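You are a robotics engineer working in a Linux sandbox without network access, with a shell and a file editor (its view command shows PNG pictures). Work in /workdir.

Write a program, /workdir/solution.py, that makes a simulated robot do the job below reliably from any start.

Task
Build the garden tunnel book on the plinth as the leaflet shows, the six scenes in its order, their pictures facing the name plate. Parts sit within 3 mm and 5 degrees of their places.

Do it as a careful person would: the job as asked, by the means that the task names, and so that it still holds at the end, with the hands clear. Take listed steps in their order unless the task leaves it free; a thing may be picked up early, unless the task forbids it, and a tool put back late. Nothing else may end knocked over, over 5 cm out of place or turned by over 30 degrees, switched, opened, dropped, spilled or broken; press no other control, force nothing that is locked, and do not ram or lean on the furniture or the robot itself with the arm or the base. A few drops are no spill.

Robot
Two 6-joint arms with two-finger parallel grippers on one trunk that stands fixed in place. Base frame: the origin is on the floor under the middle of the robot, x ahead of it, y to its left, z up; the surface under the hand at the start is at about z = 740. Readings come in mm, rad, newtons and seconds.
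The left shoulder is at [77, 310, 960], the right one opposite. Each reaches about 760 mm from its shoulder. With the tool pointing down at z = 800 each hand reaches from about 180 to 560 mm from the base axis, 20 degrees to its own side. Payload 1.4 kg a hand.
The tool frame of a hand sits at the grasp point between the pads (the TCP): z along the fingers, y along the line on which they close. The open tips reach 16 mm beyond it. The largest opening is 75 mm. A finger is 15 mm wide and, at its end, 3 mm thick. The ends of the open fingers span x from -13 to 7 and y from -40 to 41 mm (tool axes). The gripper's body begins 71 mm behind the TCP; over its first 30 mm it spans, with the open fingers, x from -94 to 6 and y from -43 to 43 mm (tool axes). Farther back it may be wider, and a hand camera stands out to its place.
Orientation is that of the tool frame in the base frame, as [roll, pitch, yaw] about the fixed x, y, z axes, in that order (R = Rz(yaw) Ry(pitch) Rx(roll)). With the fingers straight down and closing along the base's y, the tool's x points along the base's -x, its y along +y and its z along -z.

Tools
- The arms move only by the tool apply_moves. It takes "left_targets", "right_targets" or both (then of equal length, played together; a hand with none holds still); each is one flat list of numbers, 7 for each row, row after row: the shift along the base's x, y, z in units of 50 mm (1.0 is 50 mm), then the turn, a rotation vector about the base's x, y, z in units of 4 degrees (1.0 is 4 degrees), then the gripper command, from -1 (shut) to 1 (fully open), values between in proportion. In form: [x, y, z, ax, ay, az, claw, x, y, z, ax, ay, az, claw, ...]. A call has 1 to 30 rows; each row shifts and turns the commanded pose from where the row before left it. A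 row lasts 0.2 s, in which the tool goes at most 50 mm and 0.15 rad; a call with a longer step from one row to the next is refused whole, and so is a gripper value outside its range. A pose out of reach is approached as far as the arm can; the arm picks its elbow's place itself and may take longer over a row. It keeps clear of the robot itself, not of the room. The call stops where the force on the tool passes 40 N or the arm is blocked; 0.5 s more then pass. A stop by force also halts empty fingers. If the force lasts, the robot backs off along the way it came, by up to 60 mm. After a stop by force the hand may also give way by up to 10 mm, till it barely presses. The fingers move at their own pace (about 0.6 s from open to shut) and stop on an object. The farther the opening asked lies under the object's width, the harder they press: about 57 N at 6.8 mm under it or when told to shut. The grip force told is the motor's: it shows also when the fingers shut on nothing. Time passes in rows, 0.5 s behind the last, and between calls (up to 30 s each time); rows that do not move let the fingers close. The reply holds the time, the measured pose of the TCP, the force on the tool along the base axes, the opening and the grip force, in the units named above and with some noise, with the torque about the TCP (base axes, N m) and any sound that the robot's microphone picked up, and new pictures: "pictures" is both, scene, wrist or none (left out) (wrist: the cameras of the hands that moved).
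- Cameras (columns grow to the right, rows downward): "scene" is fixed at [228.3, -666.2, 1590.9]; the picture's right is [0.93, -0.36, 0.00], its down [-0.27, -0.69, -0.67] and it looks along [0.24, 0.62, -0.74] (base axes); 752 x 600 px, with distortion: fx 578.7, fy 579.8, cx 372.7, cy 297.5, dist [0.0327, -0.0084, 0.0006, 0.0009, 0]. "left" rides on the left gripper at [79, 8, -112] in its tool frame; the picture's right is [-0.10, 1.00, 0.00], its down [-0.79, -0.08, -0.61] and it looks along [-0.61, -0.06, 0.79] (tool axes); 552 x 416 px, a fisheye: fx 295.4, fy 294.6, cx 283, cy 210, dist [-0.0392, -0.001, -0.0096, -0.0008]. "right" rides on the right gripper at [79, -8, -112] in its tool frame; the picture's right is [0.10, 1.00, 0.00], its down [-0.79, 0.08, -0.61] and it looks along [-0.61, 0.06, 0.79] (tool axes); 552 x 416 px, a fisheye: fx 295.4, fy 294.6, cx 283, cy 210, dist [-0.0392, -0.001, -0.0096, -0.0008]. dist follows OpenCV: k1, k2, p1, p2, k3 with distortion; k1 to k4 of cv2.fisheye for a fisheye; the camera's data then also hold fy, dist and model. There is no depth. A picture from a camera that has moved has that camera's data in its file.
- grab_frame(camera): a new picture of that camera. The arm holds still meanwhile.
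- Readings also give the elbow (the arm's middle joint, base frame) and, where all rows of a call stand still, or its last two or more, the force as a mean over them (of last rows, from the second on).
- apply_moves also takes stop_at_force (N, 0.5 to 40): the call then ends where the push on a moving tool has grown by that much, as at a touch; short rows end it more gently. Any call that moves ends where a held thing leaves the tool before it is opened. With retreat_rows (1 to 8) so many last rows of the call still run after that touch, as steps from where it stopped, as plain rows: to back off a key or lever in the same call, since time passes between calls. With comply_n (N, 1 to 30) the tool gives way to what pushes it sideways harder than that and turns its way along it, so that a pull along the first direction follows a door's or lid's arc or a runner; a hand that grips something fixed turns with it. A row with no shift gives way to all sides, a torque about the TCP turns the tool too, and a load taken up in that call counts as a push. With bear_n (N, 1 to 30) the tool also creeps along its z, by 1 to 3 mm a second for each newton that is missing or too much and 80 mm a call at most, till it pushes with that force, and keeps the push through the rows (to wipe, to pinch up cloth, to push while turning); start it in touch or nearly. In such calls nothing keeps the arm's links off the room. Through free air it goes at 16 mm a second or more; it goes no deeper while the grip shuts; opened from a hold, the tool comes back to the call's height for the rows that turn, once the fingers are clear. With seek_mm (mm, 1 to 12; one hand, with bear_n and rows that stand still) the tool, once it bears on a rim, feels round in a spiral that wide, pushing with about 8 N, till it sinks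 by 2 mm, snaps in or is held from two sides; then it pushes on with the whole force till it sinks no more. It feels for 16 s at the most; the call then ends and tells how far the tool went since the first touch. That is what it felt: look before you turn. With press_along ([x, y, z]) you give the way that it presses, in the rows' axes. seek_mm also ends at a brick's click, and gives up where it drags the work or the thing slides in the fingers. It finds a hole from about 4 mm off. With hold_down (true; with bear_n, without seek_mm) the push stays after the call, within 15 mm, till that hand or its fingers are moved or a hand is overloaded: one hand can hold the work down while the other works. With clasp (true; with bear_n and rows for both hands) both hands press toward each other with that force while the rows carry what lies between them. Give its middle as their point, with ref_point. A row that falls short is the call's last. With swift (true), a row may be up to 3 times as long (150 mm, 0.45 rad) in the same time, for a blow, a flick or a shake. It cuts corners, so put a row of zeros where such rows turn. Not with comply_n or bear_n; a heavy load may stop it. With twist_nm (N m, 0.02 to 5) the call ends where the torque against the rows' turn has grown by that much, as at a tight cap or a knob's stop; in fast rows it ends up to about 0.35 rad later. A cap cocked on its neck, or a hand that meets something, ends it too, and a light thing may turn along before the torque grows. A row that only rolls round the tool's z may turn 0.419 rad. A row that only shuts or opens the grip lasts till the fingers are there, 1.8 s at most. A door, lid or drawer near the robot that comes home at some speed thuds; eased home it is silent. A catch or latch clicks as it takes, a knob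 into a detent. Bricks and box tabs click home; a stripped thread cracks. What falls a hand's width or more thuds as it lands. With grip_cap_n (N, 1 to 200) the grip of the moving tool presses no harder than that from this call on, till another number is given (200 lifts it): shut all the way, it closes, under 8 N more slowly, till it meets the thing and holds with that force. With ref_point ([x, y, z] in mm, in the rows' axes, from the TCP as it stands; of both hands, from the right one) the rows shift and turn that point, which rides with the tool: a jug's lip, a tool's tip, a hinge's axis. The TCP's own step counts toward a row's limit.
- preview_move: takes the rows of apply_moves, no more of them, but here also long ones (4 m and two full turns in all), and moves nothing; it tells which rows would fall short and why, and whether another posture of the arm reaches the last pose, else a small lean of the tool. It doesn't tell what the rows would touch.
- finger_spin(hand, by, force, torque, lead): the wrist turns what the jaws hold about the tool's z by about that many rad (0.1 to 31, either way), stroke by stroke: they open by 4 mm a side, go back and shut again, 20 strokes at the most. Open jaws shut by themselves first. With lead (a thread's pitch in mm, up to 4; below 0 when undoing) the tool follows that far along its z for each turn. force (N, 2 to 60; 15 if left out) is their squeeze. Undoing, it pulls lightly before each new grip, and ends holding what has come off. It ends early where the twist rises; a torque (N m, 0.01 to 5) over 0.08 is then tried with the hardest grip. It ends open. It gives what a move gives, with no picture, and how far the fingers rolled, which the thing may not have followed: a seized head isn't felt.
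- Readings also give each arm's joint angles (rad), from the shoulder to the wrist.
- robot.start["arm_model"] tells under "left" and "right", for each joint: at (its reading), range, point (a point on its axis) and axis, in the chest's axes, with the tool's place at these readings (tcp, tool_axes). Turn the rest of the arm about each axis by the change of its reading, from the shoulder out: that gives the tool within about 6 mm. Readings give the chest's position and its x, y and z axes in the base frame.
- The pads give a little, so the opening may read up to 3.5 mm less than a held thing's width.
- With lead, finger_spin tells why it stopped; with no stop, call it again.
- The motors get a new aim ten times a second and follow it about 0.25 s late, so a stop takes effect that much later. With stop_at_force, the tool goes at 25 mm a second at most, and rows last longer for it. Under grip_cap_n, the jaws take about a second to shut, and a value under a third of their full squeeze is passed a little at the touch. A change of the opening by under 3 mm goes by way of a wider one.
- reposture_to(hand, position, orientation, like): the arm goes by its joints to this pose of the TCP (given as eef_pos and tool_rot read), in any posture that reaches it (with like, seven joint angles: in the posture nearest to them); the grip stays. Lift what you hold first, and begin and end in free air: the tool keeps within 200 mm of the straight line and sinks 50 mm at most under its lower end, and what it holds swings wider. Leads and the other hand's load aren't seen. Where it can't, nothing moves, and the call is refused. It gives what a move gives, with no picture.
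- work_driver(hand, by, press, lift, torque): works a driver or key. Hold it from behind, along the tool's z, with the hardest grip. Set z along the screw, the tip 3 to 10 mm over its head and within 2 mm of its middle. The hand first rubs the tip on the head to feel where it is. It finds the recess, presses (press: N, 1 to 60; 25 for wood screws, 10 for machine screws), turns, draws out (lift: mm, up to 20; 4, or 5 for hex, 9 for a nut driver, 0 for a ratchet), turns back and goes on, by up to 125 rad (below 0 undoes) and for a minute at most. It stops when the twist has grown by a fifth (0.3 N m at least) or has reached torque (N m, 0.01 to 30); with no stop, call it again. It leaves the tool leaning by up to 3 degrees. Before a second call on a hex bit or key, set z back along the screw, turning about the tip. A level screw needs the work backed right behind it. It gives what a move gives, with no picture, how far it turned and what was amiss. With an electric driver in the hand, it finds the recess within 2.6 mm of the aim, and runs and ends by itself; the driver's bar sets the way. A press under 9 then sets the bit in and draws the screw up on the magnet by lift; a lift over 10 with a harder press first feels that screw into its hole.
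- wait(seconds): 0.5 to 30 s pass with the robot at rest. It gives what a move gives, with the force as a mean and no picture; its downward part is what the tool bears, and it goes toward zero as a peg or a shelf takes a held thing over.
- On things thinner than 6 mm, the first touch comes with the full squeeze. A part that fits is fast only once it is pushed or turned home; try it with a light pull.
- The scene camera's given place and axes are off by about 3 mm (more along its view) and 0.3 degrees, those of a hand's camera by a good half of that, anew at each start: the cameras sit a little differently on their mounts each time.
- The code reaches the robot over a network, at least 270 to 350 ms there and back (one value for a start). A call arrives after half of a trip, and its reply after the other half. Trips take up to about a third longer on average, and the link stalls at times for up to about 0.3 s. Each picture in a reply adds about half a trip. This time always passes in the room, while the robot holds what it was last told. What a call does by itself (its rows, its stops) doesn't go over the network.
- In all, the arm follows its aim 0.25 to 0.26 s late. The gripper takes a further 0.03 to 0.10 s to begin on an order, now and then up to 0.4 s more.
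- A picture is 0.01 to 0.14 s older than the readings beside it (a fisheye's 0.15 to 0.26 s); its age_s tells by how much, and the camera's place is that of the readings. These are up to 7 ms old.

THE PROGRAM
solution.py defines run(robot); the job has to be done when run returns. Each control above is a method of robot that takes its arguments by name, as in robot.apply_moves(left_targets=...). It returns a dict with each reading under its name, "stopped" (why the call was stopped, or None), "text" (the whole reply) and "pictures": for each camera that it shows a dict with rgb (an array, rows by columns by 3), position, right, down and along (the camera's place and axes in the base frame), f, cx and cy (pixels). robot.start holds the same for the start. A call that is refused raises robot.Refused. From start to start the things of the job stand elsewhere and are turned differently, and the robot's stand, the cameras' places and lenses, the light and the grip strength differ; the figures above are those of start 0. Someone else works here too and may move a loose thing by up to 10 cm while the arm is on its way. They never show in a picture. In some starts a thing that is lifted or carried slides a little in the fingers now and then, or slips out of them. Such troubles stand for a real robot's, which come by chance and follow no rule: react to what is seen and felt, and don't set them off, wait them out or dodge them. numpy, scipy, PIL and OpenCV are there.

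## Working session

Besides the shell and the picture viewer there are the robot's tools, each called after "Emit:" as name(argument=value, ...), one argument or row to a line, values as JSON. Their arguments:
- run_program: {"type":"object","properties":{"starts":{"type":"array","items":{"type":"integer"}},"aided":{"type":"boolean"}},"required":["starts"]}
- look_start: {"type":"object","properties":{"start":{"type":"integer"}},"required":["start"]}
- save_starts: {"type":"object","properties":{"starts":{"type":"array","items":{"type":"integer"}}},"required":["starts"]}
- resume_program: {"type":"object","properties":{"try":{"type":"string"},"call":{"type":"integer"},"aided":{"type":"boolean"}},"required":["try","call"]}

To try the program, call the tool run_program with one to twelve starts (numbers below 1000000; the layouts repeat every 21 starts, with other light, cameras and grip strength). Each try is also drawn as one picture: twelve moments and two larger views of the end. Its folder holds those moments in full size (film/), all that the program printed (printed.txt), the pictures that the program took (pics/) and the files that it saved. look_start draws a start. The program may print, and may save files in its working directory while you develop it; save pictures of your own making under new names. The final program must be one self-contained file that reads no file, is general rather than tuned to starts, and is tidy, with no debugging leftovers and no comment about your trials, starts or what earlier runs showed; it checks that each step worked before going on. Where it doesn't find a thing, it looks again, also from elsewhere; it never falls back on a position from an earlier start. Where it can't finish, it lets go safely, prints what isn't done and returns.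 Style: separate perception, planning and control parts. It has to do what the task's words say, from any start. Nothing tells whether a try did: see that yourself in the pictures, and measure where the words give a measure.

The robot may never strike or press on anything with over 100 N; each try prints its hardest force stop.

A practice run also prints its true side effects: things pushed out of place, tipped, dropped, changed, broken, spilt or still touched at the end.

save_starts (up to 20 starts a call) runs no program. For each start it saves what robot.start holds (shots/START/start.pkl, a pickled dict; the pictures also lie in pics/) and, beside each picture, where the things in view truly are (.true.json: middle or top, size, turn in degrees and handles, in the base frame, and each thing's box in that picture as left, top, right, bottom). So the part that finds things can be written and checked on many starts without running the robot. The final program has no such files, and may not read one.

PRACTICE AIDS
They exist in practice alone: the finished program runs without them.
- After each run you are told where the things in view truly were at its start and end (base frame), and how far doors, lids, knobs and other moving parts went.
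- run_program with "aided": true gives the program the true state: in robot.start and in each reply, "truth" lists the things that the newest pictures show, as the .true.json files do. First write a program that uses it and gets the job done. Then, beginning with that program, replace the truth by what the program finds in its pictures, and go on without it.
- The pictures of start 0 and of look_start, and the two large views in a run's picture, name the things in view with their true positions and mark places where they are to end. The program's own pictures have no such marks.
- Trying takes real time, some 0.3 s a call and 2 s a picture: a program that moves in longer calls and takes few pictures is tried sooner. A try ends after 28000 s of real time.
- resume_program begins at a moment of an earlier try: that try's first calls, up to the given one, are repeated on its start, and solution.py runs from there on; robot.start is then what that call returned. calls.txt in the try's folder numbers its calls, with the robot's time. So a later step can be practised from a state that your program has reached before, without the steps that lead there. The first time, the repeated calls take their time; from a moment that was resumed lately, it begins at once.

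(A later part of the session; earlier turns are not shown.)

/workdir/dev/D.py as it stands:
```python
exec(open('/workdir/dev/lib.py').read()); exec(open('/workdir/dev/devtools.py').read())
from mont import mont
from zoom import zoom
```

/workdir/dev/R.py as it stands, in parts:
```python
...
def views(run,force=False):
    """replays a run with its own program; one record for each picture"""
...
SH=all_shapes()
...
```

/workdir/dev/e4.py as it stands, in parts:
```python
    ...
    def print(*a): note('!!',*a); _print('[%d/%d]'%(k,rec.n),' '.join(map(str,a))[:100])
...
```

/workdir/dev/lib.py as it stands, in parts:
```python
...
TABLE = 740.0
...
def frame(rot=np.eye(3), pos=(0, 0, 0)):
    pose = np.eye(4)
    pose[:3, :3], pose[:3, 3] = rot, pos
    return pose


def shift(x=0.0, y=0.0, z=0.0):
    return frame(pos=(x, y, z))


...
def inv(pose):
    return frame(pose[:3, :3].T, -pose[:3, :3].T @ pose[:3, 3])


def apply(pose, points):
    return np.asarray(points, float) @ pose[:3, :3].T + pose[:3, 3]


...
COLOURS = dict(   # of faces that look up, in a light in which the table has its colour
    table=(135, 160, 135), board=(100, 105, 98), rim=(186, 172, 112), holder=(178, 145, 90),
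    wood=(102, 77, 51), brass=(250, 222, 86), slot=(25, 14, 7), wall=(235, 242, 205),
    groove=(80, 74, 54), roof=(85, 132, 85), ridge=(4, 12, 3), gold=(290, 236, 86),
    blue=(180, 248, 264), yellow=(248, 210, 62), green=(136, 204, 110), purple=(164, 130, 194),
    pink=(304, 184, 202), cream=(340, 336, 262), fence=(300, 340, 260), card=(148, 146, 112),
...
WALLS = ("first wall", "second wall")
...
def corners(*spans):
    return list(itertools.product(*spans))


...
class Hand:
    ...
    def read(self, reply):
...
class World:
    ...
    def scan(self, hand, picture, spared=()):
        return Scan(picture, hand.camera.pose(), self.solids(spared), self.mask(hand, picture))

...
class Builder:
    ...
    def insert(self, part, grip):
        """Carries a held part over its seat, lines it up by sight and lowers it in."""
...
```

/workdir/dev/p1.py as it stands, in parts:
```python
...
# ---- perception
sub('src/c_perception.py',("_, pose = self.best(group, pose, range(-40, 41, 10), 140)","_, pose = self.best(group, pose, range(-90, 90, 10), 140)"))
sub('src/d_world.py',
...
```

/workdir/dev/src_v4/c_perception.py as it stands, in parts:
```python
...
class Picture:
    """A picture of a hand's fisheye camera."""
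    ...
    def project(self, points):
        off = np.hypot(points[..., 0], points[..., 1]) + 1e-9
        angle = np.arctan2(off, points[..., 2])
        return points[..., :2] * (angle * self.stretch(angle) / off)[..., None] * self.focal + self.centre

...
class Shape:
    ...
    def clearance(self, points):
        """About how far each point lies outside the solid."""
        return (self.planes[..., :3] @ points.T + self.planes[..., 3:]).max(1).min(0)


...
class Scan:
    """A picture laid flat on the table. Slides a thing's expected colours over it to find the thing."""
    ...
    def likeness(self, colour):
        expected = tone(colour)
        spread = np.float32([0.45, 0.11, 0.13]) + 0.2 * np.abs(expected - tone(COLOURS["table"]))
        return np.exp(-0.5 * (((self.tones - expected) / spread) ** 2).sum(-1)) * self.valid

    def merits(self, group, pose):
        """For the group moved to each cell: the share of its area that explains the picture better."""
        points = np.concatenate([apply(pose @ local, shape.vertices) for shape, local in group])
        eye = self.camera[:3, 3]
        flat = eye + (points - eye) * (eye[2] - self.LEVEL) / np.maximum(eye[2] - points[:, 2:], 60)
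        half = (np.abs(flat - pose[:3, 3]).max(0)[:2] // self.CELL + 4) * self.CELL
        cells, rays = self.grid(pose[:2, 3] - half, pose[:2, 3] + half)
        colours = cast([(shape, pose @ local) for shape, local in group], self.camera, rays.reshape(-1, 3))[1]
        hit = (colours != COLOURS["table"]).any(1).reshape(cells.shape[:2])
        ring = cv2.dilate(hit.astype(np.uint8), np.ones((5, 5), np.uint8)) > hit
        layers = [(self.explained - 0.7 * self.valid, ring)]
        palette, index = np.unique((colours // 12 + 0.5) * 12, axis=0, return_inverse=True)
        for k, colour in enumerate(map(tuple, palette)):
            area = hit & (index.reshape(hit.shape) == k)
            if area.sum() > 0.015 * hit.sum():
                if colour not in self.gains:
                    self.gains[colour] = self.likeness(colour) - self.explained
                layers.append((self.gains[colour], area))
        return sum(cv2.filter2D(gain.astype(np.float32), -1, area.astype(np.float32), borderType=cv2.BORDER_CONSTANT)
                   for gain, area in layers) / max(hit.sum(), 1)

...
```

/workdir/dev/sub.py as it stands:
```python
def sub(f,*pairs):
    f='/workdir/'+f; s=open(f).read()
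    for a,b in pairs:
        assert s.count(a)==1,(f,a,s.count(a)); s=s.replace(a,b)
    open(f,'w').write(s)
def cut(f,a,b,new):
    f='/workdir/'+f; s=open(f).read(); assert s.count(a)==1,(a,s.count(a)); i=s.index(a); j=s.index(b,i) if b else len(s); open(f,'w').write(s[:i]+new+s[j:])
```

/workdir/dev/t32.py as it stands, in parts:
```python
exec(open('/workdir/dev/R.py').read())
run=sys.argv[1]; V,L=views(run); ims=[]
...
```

Emit:
run_program(
  starts=[81,82,83,84,85,87,88,89,90,91],
)

```text
start 81: the program ran to its end; ended at 201 s after 105 calls; force stops 0; side effects: none; picture: runs/020_start81/film.png
truly, at the start (base frame, mm): weighted plinth middle [491.0, -69.0, 753.0], turned 10.0 degrees; grooved wall middle [560.0, 333.0, 799.0], turned -98.0 degrees; grooved wall middle [552.0, 278.0, 799.0], turned -98.0 degrees; blue sky scene middle [603.0, 153.0, 786.0], turned -98.0 degrees; yellow cottage scene middle [516.0, 166.0, 786.0], turned -98.0 degrees; green fence scene middle [472.0, 172.0, 786.0], turned -98.0 degrees; purple vine scene middle [510.0, -246.0, 786.0], turned -89.0 degrees; pink blossom scene middle [559.0, 160.0, 786.0], turned -98.0 degrees; cream arch scene middle [576.0, -244.0, 786.0], turned -89.0 degrees; pergola roof middle [471.0, -445.0, 760.0], turned 140.0 degrees; gold crest middle [626.0, -373.0, 772.0], turned -89.0 degrees; board for roof and scenes middle [558.0, -316.0, 750.0], turned -89.0 degrees; board for walls and scenes middle [545.0, 232.0, 751.0], turned -98.0 degrees
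truly, at the end (base frame, mm): weighted plinth middle [328.0, 1.0, 753.0], turned -47.0 degrees; grooved wall middle [362.0, -36.0, 802.0], turned 133.0 degrees; grooved wall middle [295.0, 38.0, 802.0], turned -48.0 degrees; blue sky scene middle [603.0, 153.0, 786.0], turned -98.0 degrees; yellow cottage scene middle [516.0, 166.0, 786.0], turned -98.0 degrees; green fence scene middle [472.0, 172.0, 786.0], turned -98.0 degrees; purple vine scene middle [510.0, -246.0, 786.0], turned -89.0 degrees; pink blossom scene middle [560.0, 160.0, 786.0], turned -98.0 degrees; cream arch scene middle [576.0, -244.0, 786.0], turned -89.0 degrees; pergola roof middle [471.0, -445.0, 760.0], turned 140.0 degrees; gold crest middle [626.0, -373.0, 772.0], turned -89.0 degrees; board for roof and scenes middle [558.0, -316.0, 750.0], turned -89.0 degrees; board for walls and scenes middle [545.0, 232.0, 751.0], turned -98.0 degrees; tunnel book leaflet middle [788.0, -35.0, 873.0], turned -88.0 degrees
[4/72] INJECT drop second wall 0.0
[4/74] the second wall has slipped out

start 82: the program ran to its end; ended at 179 s after 86 calls; force stops 0; side effects: none; picture: runs/020_start82/film.png
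truly, at the start (base frame, mm): weighted plinth middle [425.0, 47.0, 753.0], turned 93.0 degrees; grooved wall middle [530.0, 439.0, 799.0], turned -88.0 degrees; grooved wall middle [532.0, 384.0, 799.0], turned -88.0 degrees; blue sky scene middle [604.0, 270.0, 786.0], turned -88.0 degrees; yellow cottage scene middle [516.0, 267.0, 786.0], turned -88.0 degrees; green fence scene middle [472.0, 266.0, 786.0], turned -88.0 degrees; purple vine scene middle [496.0, -162.0, 786.0], turned -93.0 degrees; pink blossom scene middle [560.0, 269.0, 786.0], turned -88.0 degrees; cream arch scene middle [562.0, -165.0, 786.0], turned -93.0 degrees; pergola roof middle [450.0, -340.0, 760.0], turned -104.0 degrees; gold crest middle [602.0, -297.0, 772.0], turned -93.0 degrees; board for roof and scenes middle [539.0, -236.0, 750.0], turned -93.0 degrees; board for walls and scenes middle [534.0, 338.0, 751.0], turned -88.0 degrees
truly, at the end (base frame, mm): weighted plinth middle [326.0, 3.0, 753.0], turned 133.0 degrees; grooved wall middle [530.0, 439.0, 799.0], turned -88.0 degrees; grooved wall middle [426.0, 134.0, 747.0], turned 22.0 degrees; blue sky scene middle [604.0, 270.0, 786.0], turned -88.0 degrees; yellow cottage scene middle [516.0, 267.0, 786.0], turned -88.0 degrees; green fence scene middle [472.0, 266.0, 786.0], turned -88.0 degrees; purple vine scene middle [496.0, -162.0, 786.0], turned -93.0 degrees; pink blossom scene middle [560.0, 269.0, 786.0], turned -88.0 degrees; cream arch scene middle [562.0, -165.0, 786.0], turned -93.0 degrees; pergola roof middle [450.0, -340.0, 760.0], turned -104.0 degrees; gold crest middle [602.0, -297.0, 772.0], turned -93.0 degrees; board for walls and scenes middle [534.0, 338.0, 751.0], turned -88.0 degrees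; board for roof and scenes middle [539.0, -236.0, 750.0], turned -93.0 degrees
[3/43] INJECT drop first wall 0.5
[3/45] the first wall has slipped out
[3/86] cannot find: first wall
[3/86] NOT DONE ['first wall', 'second wall', 'blue', 'yellow', 'green', 'purple', 'pink', 'cream', 'roof',

start 83: the program ran to its end; ended at 186 s after 87 calls; force stops 0; side effects: none; picture: runs/020_start83/film.png
truly, at the start (base frame, mm): weighted plinth middle [334.0, -34.0, 753.0], turned -81.0 degrees; grooved wall middle [546.0, 309.0, 799.0], turned -95.0 degrees; grooved wall middle [541.0, 254.0, 799.0], turned -95.0 degrees; blue sky scene middle [599.0, 132.0, 786.0], turned -95.0 degrees; yellow cottage scene middle [512.0, 140.0, 786.0], turned -95.0 degrees; green fence scene middle [468.0, 144.0, 786.0], turned -95.0 degrees; purple vine scene middle [492.0, -235.0, 786.0], turned -88.0 degrees; pink blossom scene middle [555.0, 136.0, 786.0], turned -95.0 degrees; cream arch scene middle [558.0, -233.0, 786.0], turned -88.0 degrees; pergola roof middle [398.0, -228.0, 757.0], turned 68.0 degrees; gold crest middle [609.0, -361.0, 772.0], turned -88.0 degrees; board for walls and scenes middle [537.0, 208.0, 751.0], turned -95.0 degrees; board for roof and scenes middle [541.0, -305.0, 750.0], turned -88.0 degrees
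truly, at the end (base frame, mm): weighted plinth middle [326.0, -3.0, 753.0], turned -47.0 degrees; grooved wall middle [546.0, 309.0, 799.0], turned -95.0 degrees; grooved wall middle [526.0, 201.0, 797.0], turned -91.0 degrees; blue sky scene middle [599.0, 132.0, 786.0], turned -95.0 degrees; yellow cottage scene middle [510.0, 138.0, 787.0], turned -95.0 degrees; green fence scene middle [468.0, 144.0, 786.0], turned -95.0 degrees; purple vine scene middle [492.0, -235.0, 786.0], turned -88.0 degrees; pink blossom scene middle [555.0, 136.0, 786.0], turned -95.0 degrees; cream arch scene middle [558.0, -233.0, 786.0], turned -88.0 degrees; pergola roof middle [398.0, -228.0, 757.0], turned 68.0 degrees; gold crest middle [609.0, -361.0, 772.0], turned -88.0 degrees; board for roof and scenes middle [541.0, -305.0, 750.0], turned -88.0 degrees; board for walls and scenes middle [537.0, 208.0, 751.0], turned -95.0 degrees
[1/16] the plinth has been moved
[3/44] INJECT drop first wall 0.1
[3/46] the first wall has slipped out
[3/87] cannot find: first wall
[3/87] NOT DONE ['first wall', 'second wall', 'blue', 'yellow', 'green', 'purple', 'pink', 'cream', 'roof',

start 84: the program ran to its end; ended at 196 s after 110 calls; force stops 0; side effects: none; picture: runs/020_start84/film.png
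truly, at the start (base frame, mm): weighted plinth middle [371.0, -4.0, 753.0], turned 120.0 degrees; grooved wall middle [535.0, 379.0, 799.0], turned -90.0 degrees; grooved wall middle [535.0, 324.0, 799.0], turned -90.0 degrees; blue sky scene middle [604.0, 207.0, 786.0], turned -90.0 degrees; yellow cottage scene middle [516.0, 208.0, 786.0], turned -90.0 degrees; green fence scene middle [472.0, 208.0, 786.0], turned -90.0 degrees; purple vine scene middle [481.0, -215.0, 786.0], turned -77.0 degrees; pink blossom scene middle [560.0, 208.0, 786.0], turned -90.0 degrees; cream arch scene middle [545.0, -200.0, 786.0], turned -77.0 degrees; pergola roof middle [468.0, -382.0, 760.0], turned 116.0 degrees; gold crest middle [620.0, -315.0, 772.0], turned -77.0 degrees; board for walls and scenes middle [535.0, 278.0, 751.0], turned -90.0 degrees; board for roof and scenes middle [542.0, -274.0, 750.0], turned -77.0 degrees
truly, at the end (base frame, mm): weighted plinth middle [327.0, 5.0, 753.0], turned 133.0 degrees; grooved wall middle [294.0, 42.0, 802.0], turned -47.0 degrees; grooved wall middle [361.0, -31.0, 802.0], turned 133.0 degrees; blue sky scene middle [604.0, 207.0, 786.0], turned -90.0 degrees; yellow cottage scene middle [516.0, 208.0, 786.0], turned -90.0 degrees; green fence scene middle [472.0, 208.0, 786.0], turned -90.0 degrees; purple vine scene middle [481.0, -215.0, 786.0], turned -77.0 degrees; pink blossom scene middle [560.0, 208.0, 786.0], turned -90.0 degrees; cream arch scene middle [545.0, -200.0, 786.0], turned -77.0 degrees; pergola roof middle [468.0, -382.0, 760.0], turned 116.0 degrees; gold crest middle [620.0, -315.0, 772.0], turned -77.0 degrees; board for roof and scenes middle [542.0, -274.0, 750.0], turned -77.0 degrees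; board for walls and scenes middle [535.0, 278.0, 751.0], turned -90.0 degrees; tunnel book leaflet middle [783.0, -4.0, 873.0], turned -91.0 degrees
[4/75] INJECT drop second wall 0.0
[4/77] the second wall has slipped out

start 85: the program ran to its end; ended at 171 s after 83 calls; force stops 0; side effects: none; picture: runs/020_start85/film.png
truly, at the start (base frame, mm): weighted plinth middle [354.0, 89.0, 753.0], turned -104.0 degrees; grooved wall middle [543.0, 489.0, 799.0], turned -92.0 degrees; grooved wall middle [541.0, 434.0, 799.0], turned -92.0 degrees; blue sky scene middle [604.0, 315.0, 786.0], turned -92.0 degrees; yellow cottage scene middle [516.0, 319.0, 786.0], turned -92.0 degrees; green fence scene middle [472.0, 320.0, 786.0], turned -92.0 degrees; purple vine scene middle [489.0, -94.0, 786.0], turned -92.0 degrees; pink blossom scene middle [560.0, 317.0, 786.0], turned -92.0 degrees; cream arch scene middle [555.0, -97.0, 786.0], turned -92.0 degrees; pergola roof middle [457.0, -283.0, 760.0], turned -147.0 degrees; gold crest middle [597.0, -228.0, 772.0], turned -92.0 degrees; board for walls and scenes middle [539.0, 388.0, 751.0], turned -92.0 degrees; board for roof and scenes middle [533.0, -168.0, 750.0], turned -92.0 degrees
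truly, at the end (base frame, mm): weighted plinth middle [312.0, 0.0, 753.0], turned -50.0 degrees; grooved wall middle [543.0, 489.0, 799.0], turned -92.0 degrees; grooved wall middle [540.0, 373.0, 798.0], turned -89.0 degrees; blue sky scene middle [604.0, 315.0, 786.0], turned -92.0 degrees; yellow cottage scene middle [514.0, 318.0, 786.0], turned -92.0 degrees; green fence scene middle [473.0, 320.0, 786.0], turned -92.0 degrees; purple vine scene middle [489.0, -94.0, 786.0], turned -92.0 degrees; pink blossom scene middle [560.0, 317.0, 786.0], turned -92.0 degrees; cream arch scene middle [555.0, -97.0, 786.0], turned -92.0 degrees; pergola roof middle [457.0, -283.0, 760.0], turned -147.0 degrees; gold crest middle [597.0, -228.0, 772.0], turned -92.0 degrees; board for walls and scenes middle [539.0, 388.0, 751.0], turned -92.0 degrees; board for roof and scenes middle [533.0, -168.0, 750.0], turned -92.0 degrees
[3/42] INJECT drop first wall 0.1
[3/44] the first wall has slipped out
[3/83] cannot find: first wall
[3/83] NOT DONE ['first wall', 'second wall', 'blue', 'yellow', 'green', 'purple', 'pink', 'cream', 'roof',

start 87: the program ran to its end; ended at 222 s after 113 calls; force stops 0; side effects: none; picture: runs/020_start87/film.png
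truly, at the start (base frame, mm): weighted plinth middle [546.0, -31.0, 753.0], turned 95.0 degrees; grooved wall middle [536.0, 365.0, 799.0], turned -95.0 degrees; grooved wall middle [532.0, 310.0, 799.0], turned -95.0 degrees; blue sky scene middle [590.0, 188.0, 786.0], turned -95.0 degrees; yellow cottage scene middle [503.0, 195.0, 786.0], turned -95.0 degrees; green fence scene middle [459.0, 199.0, 786.0], turned -95.0 degrees; purple vine scene middle [484.0, -198.0, 786.0], turned -90.0 degrees; pink blossom scene middle [546.0, 192.0, 786.0], turned -95.0 degrees; cream arch scene middle [550.0, -198.0, 786.0], turned -90.0 degrees; pergola roof middle [512.0, -375.0, 760.0], turned 83.0 degrees; gold crest middle [596.0, -328.0, 772.0], turned -90.0 degrees; board for roof and scenes middle [530.0, -270.0, 750.0], turned -90.0 degrees; board for walls and scenes middle [528.0, 264.0, 751.0], turned -95.0 degrees
truly, at the end (base frame, mm): weighted plinth middle [329.0, -1.0, 753.0], turned 130.0 degrees; grooved wall middle [619.0, 407.0, 760.0], turned 10.0 degrees; grooved wall middle [361.0, -39.0, 802.0], turned 130.0 degrees; blue sky scene middle [590.0, 188.0, 786.0], turned -95.0 degrees; yellow cottage scene middle [503.0, 195.0, 786.0], turned -95.0 degrees; green fence scene middle [459.0, 199.0, 786.0], turned -95.0 degrees; purple vine scene middle [484.0, -198.0, 786.0], turned -90.0 degrees; cream arch scene middle [550.0, -198.0, 786.0], turned -90.0 degrees; pergola roof middle [512.0, -375.0, 760.0], turned 83.0 degrees; gold crest middle [596.0, -328.0, 772.0], turned -90.0 degrees; board for roof and scenes middle [530.0, -270.0, 750.0], turned -90.0 degrees; board for walls and scenes middle [528.0, 264.0, 751.0], turned -95.0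 degrees
[4/72] INJECT drop second wall 0.1
[4/74] the second wall has slipped out
[4/113] cannot find: second wall
[4/113] NOT DONE ['second wall', 'blue', 'yellow', 'green', 'purple', 'pink', 'cream', 'roof', 'crest']

start 88: the program ran to its end; ended at 200 s after 107 calls; force stops 0; side effects: none; picture: runs/020_start88/film.png
truly, at the start (base frame, mm): weighted plinth middle [455.0, 12.0, 753.0], turned 131.0 degrees; grooved wall middle [549.0, 375.0, 799.0], turned -94.0 degrees; grooved wall middle [545.0, 320.0, 799.0], turned -94.0 degrees; blue sky scene middle [605.0, 199.0, 786.0], turned -94.0 degrees; yellow cottage scene middle [517.0, 205.0, 786.0], turned -94.0 degrees; green fence scene middle [473.0, 208.0, 786.0], turned -94.0 degrees; purple vine scene middle [480.0, -209.0, 786.0], turned -82.0 degrees; pink blossom scene middle [561.0, 202.0, 786.0], turned -94.0 degrees; cream arch scene middle [545.0, -199.0, 786.0], turned -82.0 degrees; pergola roof middle [462.0, -389.0, 760.0], turned -146.0 degrees; gold crest middle [610.0, -321.0, 772.0], turned -82.0 degrees; board for walls and scenes middle [542.0, 274.0, 751.0], turned -94.0 degrees; board for roof and scenes middle [536.0, -273.0, 750.0], turned -82.0 degrees
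truly, at the end (base frame, mm): weighted plinth middle [323.0, 7.0, 753.0], turned 133.0 degrees; grooved wall middle [290.0, 43.0, 802.0], turned -47.0 degrees; grooved wall middle [357.0, -29.0, 802.0], turned 133.0 degrees; blue sky scene middle [605.0, 199.0, 786.0], turned -94.0 degrees; yellow cottage scene middle [517.0, 205.0, 786.0], turned -94.0 degrees; green fence scene middle [473.0, 208.0, 786.0], turned -94.0 degrees; purple vine scene middle [480.0, -209.0, 786.0], turned -82.0 degrees; pink blossom scene middle [561.0, 202.0, 786.0], turned -94.0 degrees; cream arch scene middle [545.0, -199.0, 786.0], turned -82.0 degrees; pergola roof middle [462.0, -389.0, 760.0], turned -146.0 degrees; gold crest middle [610.0, -321.0, 772.0], turned -82.0 degrees; board for roof and scenes middle [536.0, -273.0, 750.0], turned -82.0 degrees; board for walls and scenes middle [542.0, 274.0, 751.0], turned -94.0 degrees; tunnel book leaflet middle [796.0, -34.0, 873.0], turned -87.0 degrees
[3/42] INJECT drop first wall 0.0
[3/44] the first wall has slipped out

start 89: the program ran to its end; ended at 200 s after 89 calls; force stops 0; side effects: none; picture: runs/020_start89/film.png
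truly, at the start (base frame, mm): weighted plinth middle [456.0, 110.0, 753.0], turned -162.0 degrees; grooved wall middle [536.0, 460.0, 799.0], turned -94.0 degrees; grooved wall middle [533.0, 405.0, 799.0], turned -94.0 degrees; blue sky scene middle [593.0, 285.0, 786.0], turned -94.0 degrees; yellow cottage scene middle [505.0, 291.0, 786.0], turned -94.0 degrees; green fence scene middle [461.0, 293.0, 786.0], turned -94.0 degrees; purple vine scene middle [506.0, -111.0, 786.0], turned -88.0 degrees; pink blossom scene middle [549.0, 288.0, 786.0], turned -94.0 degrees; cream arch scene middle [572.0, -108.0, 786.0], turned -88.0 degrees; pergola roof middle [433.0, -275.0, 758.0], turned 35.0 degrees; gold crest middle [623.0, -237.0, 772.0], turned -88.0 degrees; board for roof and scenes middle [555.0, -181.0, 750.0], turned -88.0 degrees; board for walls and scenes middle [530.0, 359.0, 751.0], turned -94.0 degrees
truly, at the end (base frame, mm): weighted plinth middle [320.0, 1.0, 753.0], turned 132.0 degrees; grooved wall middle [536.0, 460.0, 799.0], turned -94.0 degrees; grooved wall middle [560.0, 378.0, 778.0], turned -85.0 degrees; blue sky scene middle [593.0, 285.0, 786.0], turned -94.0 degrees; yellow cottage scene middle [505.0, 291.0, 786.0], turned -94.0 degrees; green fence scene middle [461.0, 293.0, 786.0], turned -94.0 degrees; purple vine scene middle [506.0, -111.0, 786.0], turned -88.0 degrees; pink blossom scene middle [550.0, 279.0, 796.0], turned -93.0 degrees; cream arch scene middle [572.0, -108.0, 786.0], turned -88.0 degrees; pergola roof middle [433.0, -275.0, 758.0], turned 35.0 degrees; gold crest middle [623.0, -237.0, 772.0], turned -88.0 degrees; board for walls and scenes middle [530.0, 359.0, 751.0], turned -94.0 degrees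; board for roof and scenes middle [555.0, -181.0, 750.0], turned -88.0 degrees
[1/16] the plinth has been moved
[3/48] INJECT drop first wall 0.0
[3/50] the first wall has slipped out
[3/89] cannot find: first wall
[3/89] NOT DONE ['first wall', 'second wall', 'blue', 'yellow', 'green', 'purple', 'pink', 'cream', 'roof',

start 90: the program ran to its end; ended at 201 s after 108 calls; force stops 0; side effects: none; picture: runs/020_start90/film.png
truly, at the start (base frame, mm): weighted plinth middle [493.0, 85.0, 753.0], turned -9.0 degrees; grooved wall middle [525.0, 428.0, 799.0], turned -90.0 degrees; grooved wall middle [525.0, 373.0, 799.0], turned -90.0 degrees; blue sky scene middle [594.0, 257.0, 786.0], turned -90.0 degrees; yellow cottage scene middle [506.0, 256.0, 786.0], turned -90.0 degrees; green fence scene middle [462.0, 256.0, 786.0], turned -90.0 degrees; purple vine scene middle [492.0, -136.0, 786.0], turned -87.0 degrees; pink blossom scene middle [550.0, 257.0, 786.0], turned -90.0 degrees; cream arch scene middle [558.0, -133.0, 786.0], turned -87.0 degrees; pergola roof middle [455.0, -338.0, 760.0], turned -57.0 degrees; gold crest middle [610.0, -260.0, 772.0], turned -87.0 degrees; board for roof and scenes middle [542.0, -205.0, 750.0], turned -87.0 degrees; board for walls and scenes middle [525.0, 326.0, 751.0], turned -90.0 degrees
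truly, at the end (base frame, mm): weighted plinth middle [321.0, 6.0, 753.0], turned -48.0 degrees; grooved wall middle [355.0, -30.0, 802.0], turned 132.0 degrees; grooved wall middle [288.0, 43.0, 802.0], turned -48.0 degrees; blue sky scene middle [594.0, 257.0, 786.0], turned -90.0 degrees; yellow cottage scene middle [506.0, 256.0, 786.0], turned -90.0 degrees; green fence scene middle [462.0, 256.0, 786.0], turned -90.0 degrees; purple vine scene middle [492.0, -136.0, 786.0], turned -87.0 degrees; pink blossom scene middle [550.0, 257.0, 786.0], turned -90.0 degrees; cream arch scene middle [558.0, -133.0, 786.0], turned -87.0 degrees; pergola roof middle [455.0, -338.0, 760.0], turned -57.0 degrees; gold crest middle [610.0, -260.0, 772.0], turned -87.0 degrees; board for roof and scenes middle [542.0, -205.0, 750.0], turned -87.0 degrees; board for walls and scenes middle [525.0, 326.0, 751.0], turned -90.0 degrees; tunnel book leaflet middle [771.0, 93.0, 873.0], turned -93.0 degrees; yellow t-shirt middle [781.0, -346.0, 774.0], its own corners (two of the hem, then the upper outer ends) [[758.0, -376.0, 741.0], [769.0, -318.0, 741.0], [748.0, -251.0, 741.0], [824.0, -396.0, 741.0]], the middle of its top edge [784.0, -311.0, 800.0], 17% lying open
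[3/42] INJECT drop first wall 0.0
[3/44] the first wall has slipped out

start 91: the program ran to its end; ended at 177 s after 85 calls; force stops 0; side effects: none; picture: runs/020_start91/film.png
truly, at the start (base frame, mm): weighted plinth middle [371.0, 36.0, 753.0], turned -5.0 degrees; grooved wall middle [525.0, 399.0, 799.0], turned -90.0 degrees; grooved wall middle [524.0, 344.0, 799.0], turned -90.0 degrees; blue sky scene middle [592.0, 227.0, 786.0], turned -90.0 degrees; yellow cottage scene middle [504.0, 228.0, 786.0], turned -90.0 degrees; green fence scene middle [460.0, 228.0, 786.0], turned -90.0 degrees; purple vine scene middle [475.0, -143.0, 786.0], turned -79.0 degrees; pink blossom scene middle [548.0, 227.0, 786.0], turned -90.0 degrees; cream arch scene middle [540.0, -130.0, 786.0], turned -79.0 degrees; pergola roof middle [515.0, -296.0, 760.0], turned 66.0 degrees; gold crest middle [611.0, -249.0, 772.0], turned -79.0 degrees; board for walls and scenes middle [524.0, 297.0, 751.0], turned -90.0 degrees; board for roof and scenes middle [535.0, -205.0, 750.0], turned -79.0 degrees
truly, at the end (base frame, mm): weighted plinth middle [323.0, 7.0, 753.0], turned -48.0 degrees; grooved wall middle [525.0, 399.0, 799.0], turned -90.0 degrees; grooved wall middle [514.0, 287.0, 797.0], turned -85.0 degrees; blue sky scene middle [592.0, 227.0, 786.0], turned -90.0 degrees; yellow cottage scene middle [504.0, 228.0, 786.0], turned -90.0 degrees; green fence scene middle [460.0, 228.0, 786.0], turned -90.0 degrees; purple vine scene middle [475.0, -143.0, 786.0], turned -79.0 degrees; pink blossom scene middle [548.0, 227.0, 786.0], turned -90.0 degrees; pergola roof middle [515.0, -296.0, 760.0], turned 66.0 degrees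; gold crest middle [611.0, -249.0, 772.0], turned -79.0 degrees; board for walls and scenes middle [524.0, 297.0, 751.0], turned -90.0 degrees; board for roof and scenes middle [535.0, -205.0, 750.0], turned -79.0 degrees
[3/42] INJECT drop first wall 0.1
[3/44] the first wall has slipped out
[3/85] cannot find: first wall
[3/85] NOT DONE ['first wall', 'second wall', 'blue', 'yellow', 'green', 'purple', 'pink', 'cream', 'roof',
```

```bash
cd /workdir && cat > dev/t41.py <<'E'
exec(open('/workdir/dev/R.py').read())
ims=[]
for run in sys.argv[1:]:
    V,L=views(run); lost=[v for v in V if not all(n in v['poses'] for n in WALLS) and v['n']>30]
    print(run,[(v['n'],v['side']) for v in lost][:4],len(lost))
    for v in lost[:2]:
        im=np.ascontiguousarray(v['data']['rgb'][::-1,::-1,::-1]); cv2.putText(im,'%s %d'%(run[4:],v['n']),(10,25),0,.8,(0,255,255),2); ims.append(cv2.resize(im,None,fx=.72,fy=.72,interpolation=cv2.INTER_AREA))
while len(ims)%4: ims.append(ims[0]*0)
cv2.imwrite('/workdir/pics/fallen.png',np.vstack([np.hstack(ims[i:i+4]) for i in range(0,len(ims),4)]))
E
python dev/t41.py 017_start93 019_start80 020_start82 020_start83 020_start85 020_start87 020_start89 020_start91
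```

```text
017_start93 [(76, 'left'), (78, 'left'), (80, 'left'), (82, 'left')] 95
019_start80 [(81, 'left'), (83, 'left'), (85, 'left'), (87, 'left')] 19
020_start82 [(48, 'left'), (50, 'left'), (52, 'left'), (54, 'left')] 20
020_start83 [(49, 'left'), (51, 'left'), (53, 'left'), (55, 'left')] 20
020_start85 [(47, 'left'), (49, 'left'), (51, 'left'), (53, 'left')] 19
020_start87 [(77, 'left'), (79, 'left'), (81, 'left'), (83, 'left')] 19
020_start89 [(53, 'left'), (55, 'left'), (57, 'left'), (59, 'left')] 19
020_start91 [(47, 'left'), (49, 'left'), (51, 'left'), (53, 'left')] 20
```

View /workdir/pics/fallen.png

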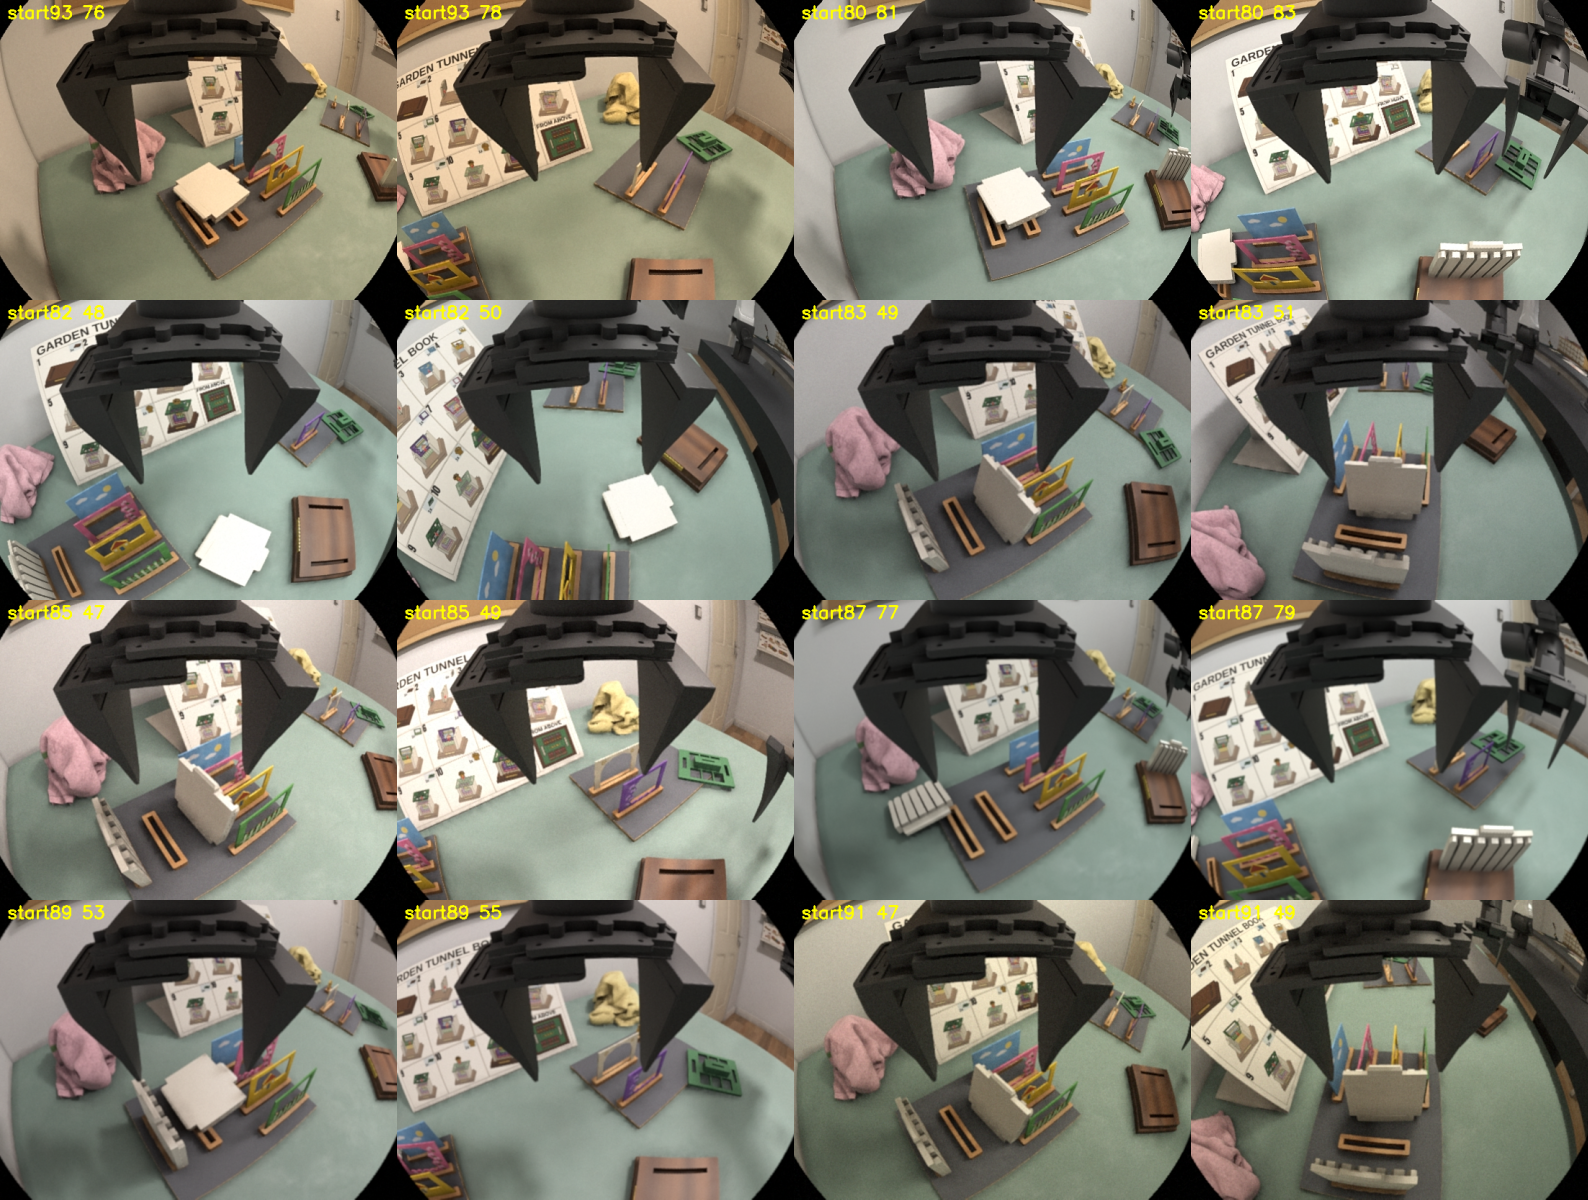

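```bash
cd /workdir && python - <<'E'
import sys; sys.path.insert(0,'dev')
from sub import *
sub('src/c_perception.py',('''                if colour not in self.gains:
                    self.gains[colour] = self.likeness(colour) - self.explained
                layers.append((self.gains[colour], area))
''','''                layers.append((self.gain(colour), area))
'''),('''    def merits(self, group, pose):
''','''    def gain(self, colour):
        """For each cell: how much better a colour explains it than the known things do."""
        if colour not in self.gains:
            self.gains[colour] = self.likeness(colour) - self.explained
        return self.gains[colour]

    def cover(self, colour, points, normals):
        """How much a plate explains in each of its poses, given its points and its normal in each."""
        gain = np.max([self.gain(tuple(shade * np.array(colour))) for shade in (0.65, 1)], axis=0)
        gain = np.pad(gain - 0.25 * self.valid, 1)
        rays = points - self.camera[:3, 3]
        flat = self.camera[:2, 3] + rays[..., :2] * (self.LEVEL - self.camera[2, 3]) / np.minimum(rays[..., 2:], -1)
        cells = np.clip((flat - self.LOW) / self.CELL + 1.5, 0, np.subtract(gain.shape, 1)).astype(int)
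        far = np.linalg.norm(rays, axis=-1)
        facing = np.abs(np.einsum("npc,nc->np", rays, normals)) / far
        return (gain[cells[..., 0], cells[..., 1]] * (facing + 0.12) * (300 / far) ** 2).mean(1)

    def merits(self, group, pose):
'''))
open('src/c_perception.py','a').write('''

def tumbled(scans, wall, spot):
    """Merit and pose of a wall that has fallen near a spot: random poses are bred to fit all scans."""
    grid = np.array(corners((0,), range(-46, 47, 7), range(3, 100, 7)))
    plate = grid[wall.clearance(grid) < 0] * (0, 1, 1) - wall.middle * (0, 1, 1)
    dice = np.random.default_rng(len(scans))
    places = dice.normal((*spot, TABLE + 30), (70, 70, 15), (12000, 3))
    turns = Rotation.from_quat(dice.normal(size=(len(places), 4)))
    for spread, kept in zip(np.geomspace(14, 1, 16), np.geomspace(300, 20, 16).astype(int)):
        rots = turns.as_matrix()
        points = places[:, None] + plate @ rots.transpose(0, 2, 1)
        merits = np.mean([scan.cover(COLOURS["wall"], points, rots[..., 0]) for scan in scans], axis=0)
        lowest = points[..., 2].min(1) - TABLE
        merits -= 0.01 * np.abs(lowest - np.clip(lowest, 3, 35))
        best = np.argsort(-merits)[:kept]
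        found = merits[best[0]], frame(rots[best[0]], places[best[0]]) @ shift(*-wall.middle)
        parents = np.repeat(best, 2000 // kept)
        moves = dice.normal(0, spread, (len(parents), 6)) * dice.uniform(0, 1, (len(parents), 1))
        places = places[parents] + moves[:, :3]
        turns = Rotation.from_rotvec(1.5 * moves[:, 3:], degrees=True) * turns[parents]
    return found
''')
E
python dev/build.py; cat dev/D.py; cat > dev/t42.py <<'E'
exec(open('/workdir/dev/R.py').read())
TRUE={'017_start93':(580,376,770),'019_start80':(579,279,770),'020_start82':(426,134,747),'020_start83':(526,201,797),'020_start85':(540,373,798),'020_start87':(619,407,760),'020_start89':(560,378,778),'020_start91':(514,287,797)}
ims=[]
for run,t in TRUE.items():
    V,L=views(run); lost=[v for v in V if not all(n in v['poses'] for n in WALLS) and v['n']>30][:19]
    name=[n for n in WALLS if n not in lost[0]['poses']][0]; spot=[v for v in V if v['n']<lost[0]['n'] and name in v['poses']][-1]['poses'][name][:2,3]
    if '82' in run: spot=np.array([470,190])
    good=[]
    for v in lost:
        pic=Picture(v['data']); px=pic.project(apply(inv(v['cam']),t))
        if np.linalg.norm(px-(283,150))<150 and not v['mask'][int(px[1]),int(px[0])] and np.linalg.norm(v['cam'][:3,3]-t)<420: good.append(v)
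    good=good[:int(sys.argv[1])]; t0=time.time()
    scans=[Scan(Picture(v['data']),v['cam'],[(SH[n],T) for n,T in v['poses'].items()]+[(SH['grip'+k[-1]],T) for k,T in v['grip'].items()],v['mask']) for v in good]
    m,P=tumbled(scans,SH[name],spot); print(run,[v['n'] for v in good],'merit %.2f'%m,'err',apply(P,SH[name].middle)-t,'normal',P[:3,0],'tab',P[:3,2],'%.1fs'%(time.time()-t0))
    for v in (good*2)[:2]:
        pic=Picture(v['data']); im=np.ascontiguousarray(v['data']['rgb'][...,::-1]); im=cv2.resize(im,None,fx=2,fy=2); px=pic.project(apply(inv(v['cam'])@P,SH[name].points))*2
        for p in px[::3]: cv2.circle(im,tuple(p.astype(int)),1,(0,0,255),-1)
        c=px.mean(0).astype(int)+150; ims.append(np.pad(im,((150,150),(150,150),(0,0)))[c[1]-140:c[1]+140,c[0]-140:c[0]+140][::-1,::-1])
cv2.imwrite('/workdir/pics/fallen.png',np.vstack([np.hstack(ims[i:i+4]) for i in range(0,len(ims),4)]))
E
python dev/t42.py 2
```

```text
exec(open('/workdir/dev/lib.py').read()); exec(open('/workdir/dev/devtools.py').read())
from mont import mont
from zoom import zoom
017_start93 [76, 90] merit 0.36 err [-4.6   5.4  10.47] normal [ 0.11  0.06 -0.99] tab [-0.99 -0.04 -0.11] 1.9s
019_start80 [81, 87] merit 0.35 err [-2.62  3.02  5.81] normal [-0.09 -0.01  1.  ] tab [-0.21 -0.98 -0.03] 1.4s
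020_start82 [48, 50] merit 0.45 err [ 1.13  5.35 11.03] normal [0.06 0.14 0.99] tab [-0.92 -0.38  0.11] 1.5s
020_start83 [49, 51] merit 0.23 err [2.85 2.4  5.16] normal [-0.01 -0.97 -0.23] tab [ 0.01 -0.23  0.97] 1.5s
020_start85 [47, 61] merit 0.15 err [-5.22  5.04 11.39] normal [ 0.14 -0.99 -0.07] tab [ 0.17  0.09 -0.98] 1.5s
020_start87 [77, 91] merit 0.33 err [-14.63   6.73  18.84] normal [-0.21 -0.06 -0.98] tab [ 0.98 -0.05 -0.21] 1.6s
020_start89 [53, 67] merit 0.45 err [-3.82  5.66  9.91] normal [-0.13  0.2   0.97] tab [-0.06 -0.98  0.2 ] 1.7s
020_start91 [47, 49] merit 0.29 err [149.59  -3.52  21.95] normal [-0.96  0.23  0.13] tab [ 0.2   0.95 -0.24] 1.6s
```

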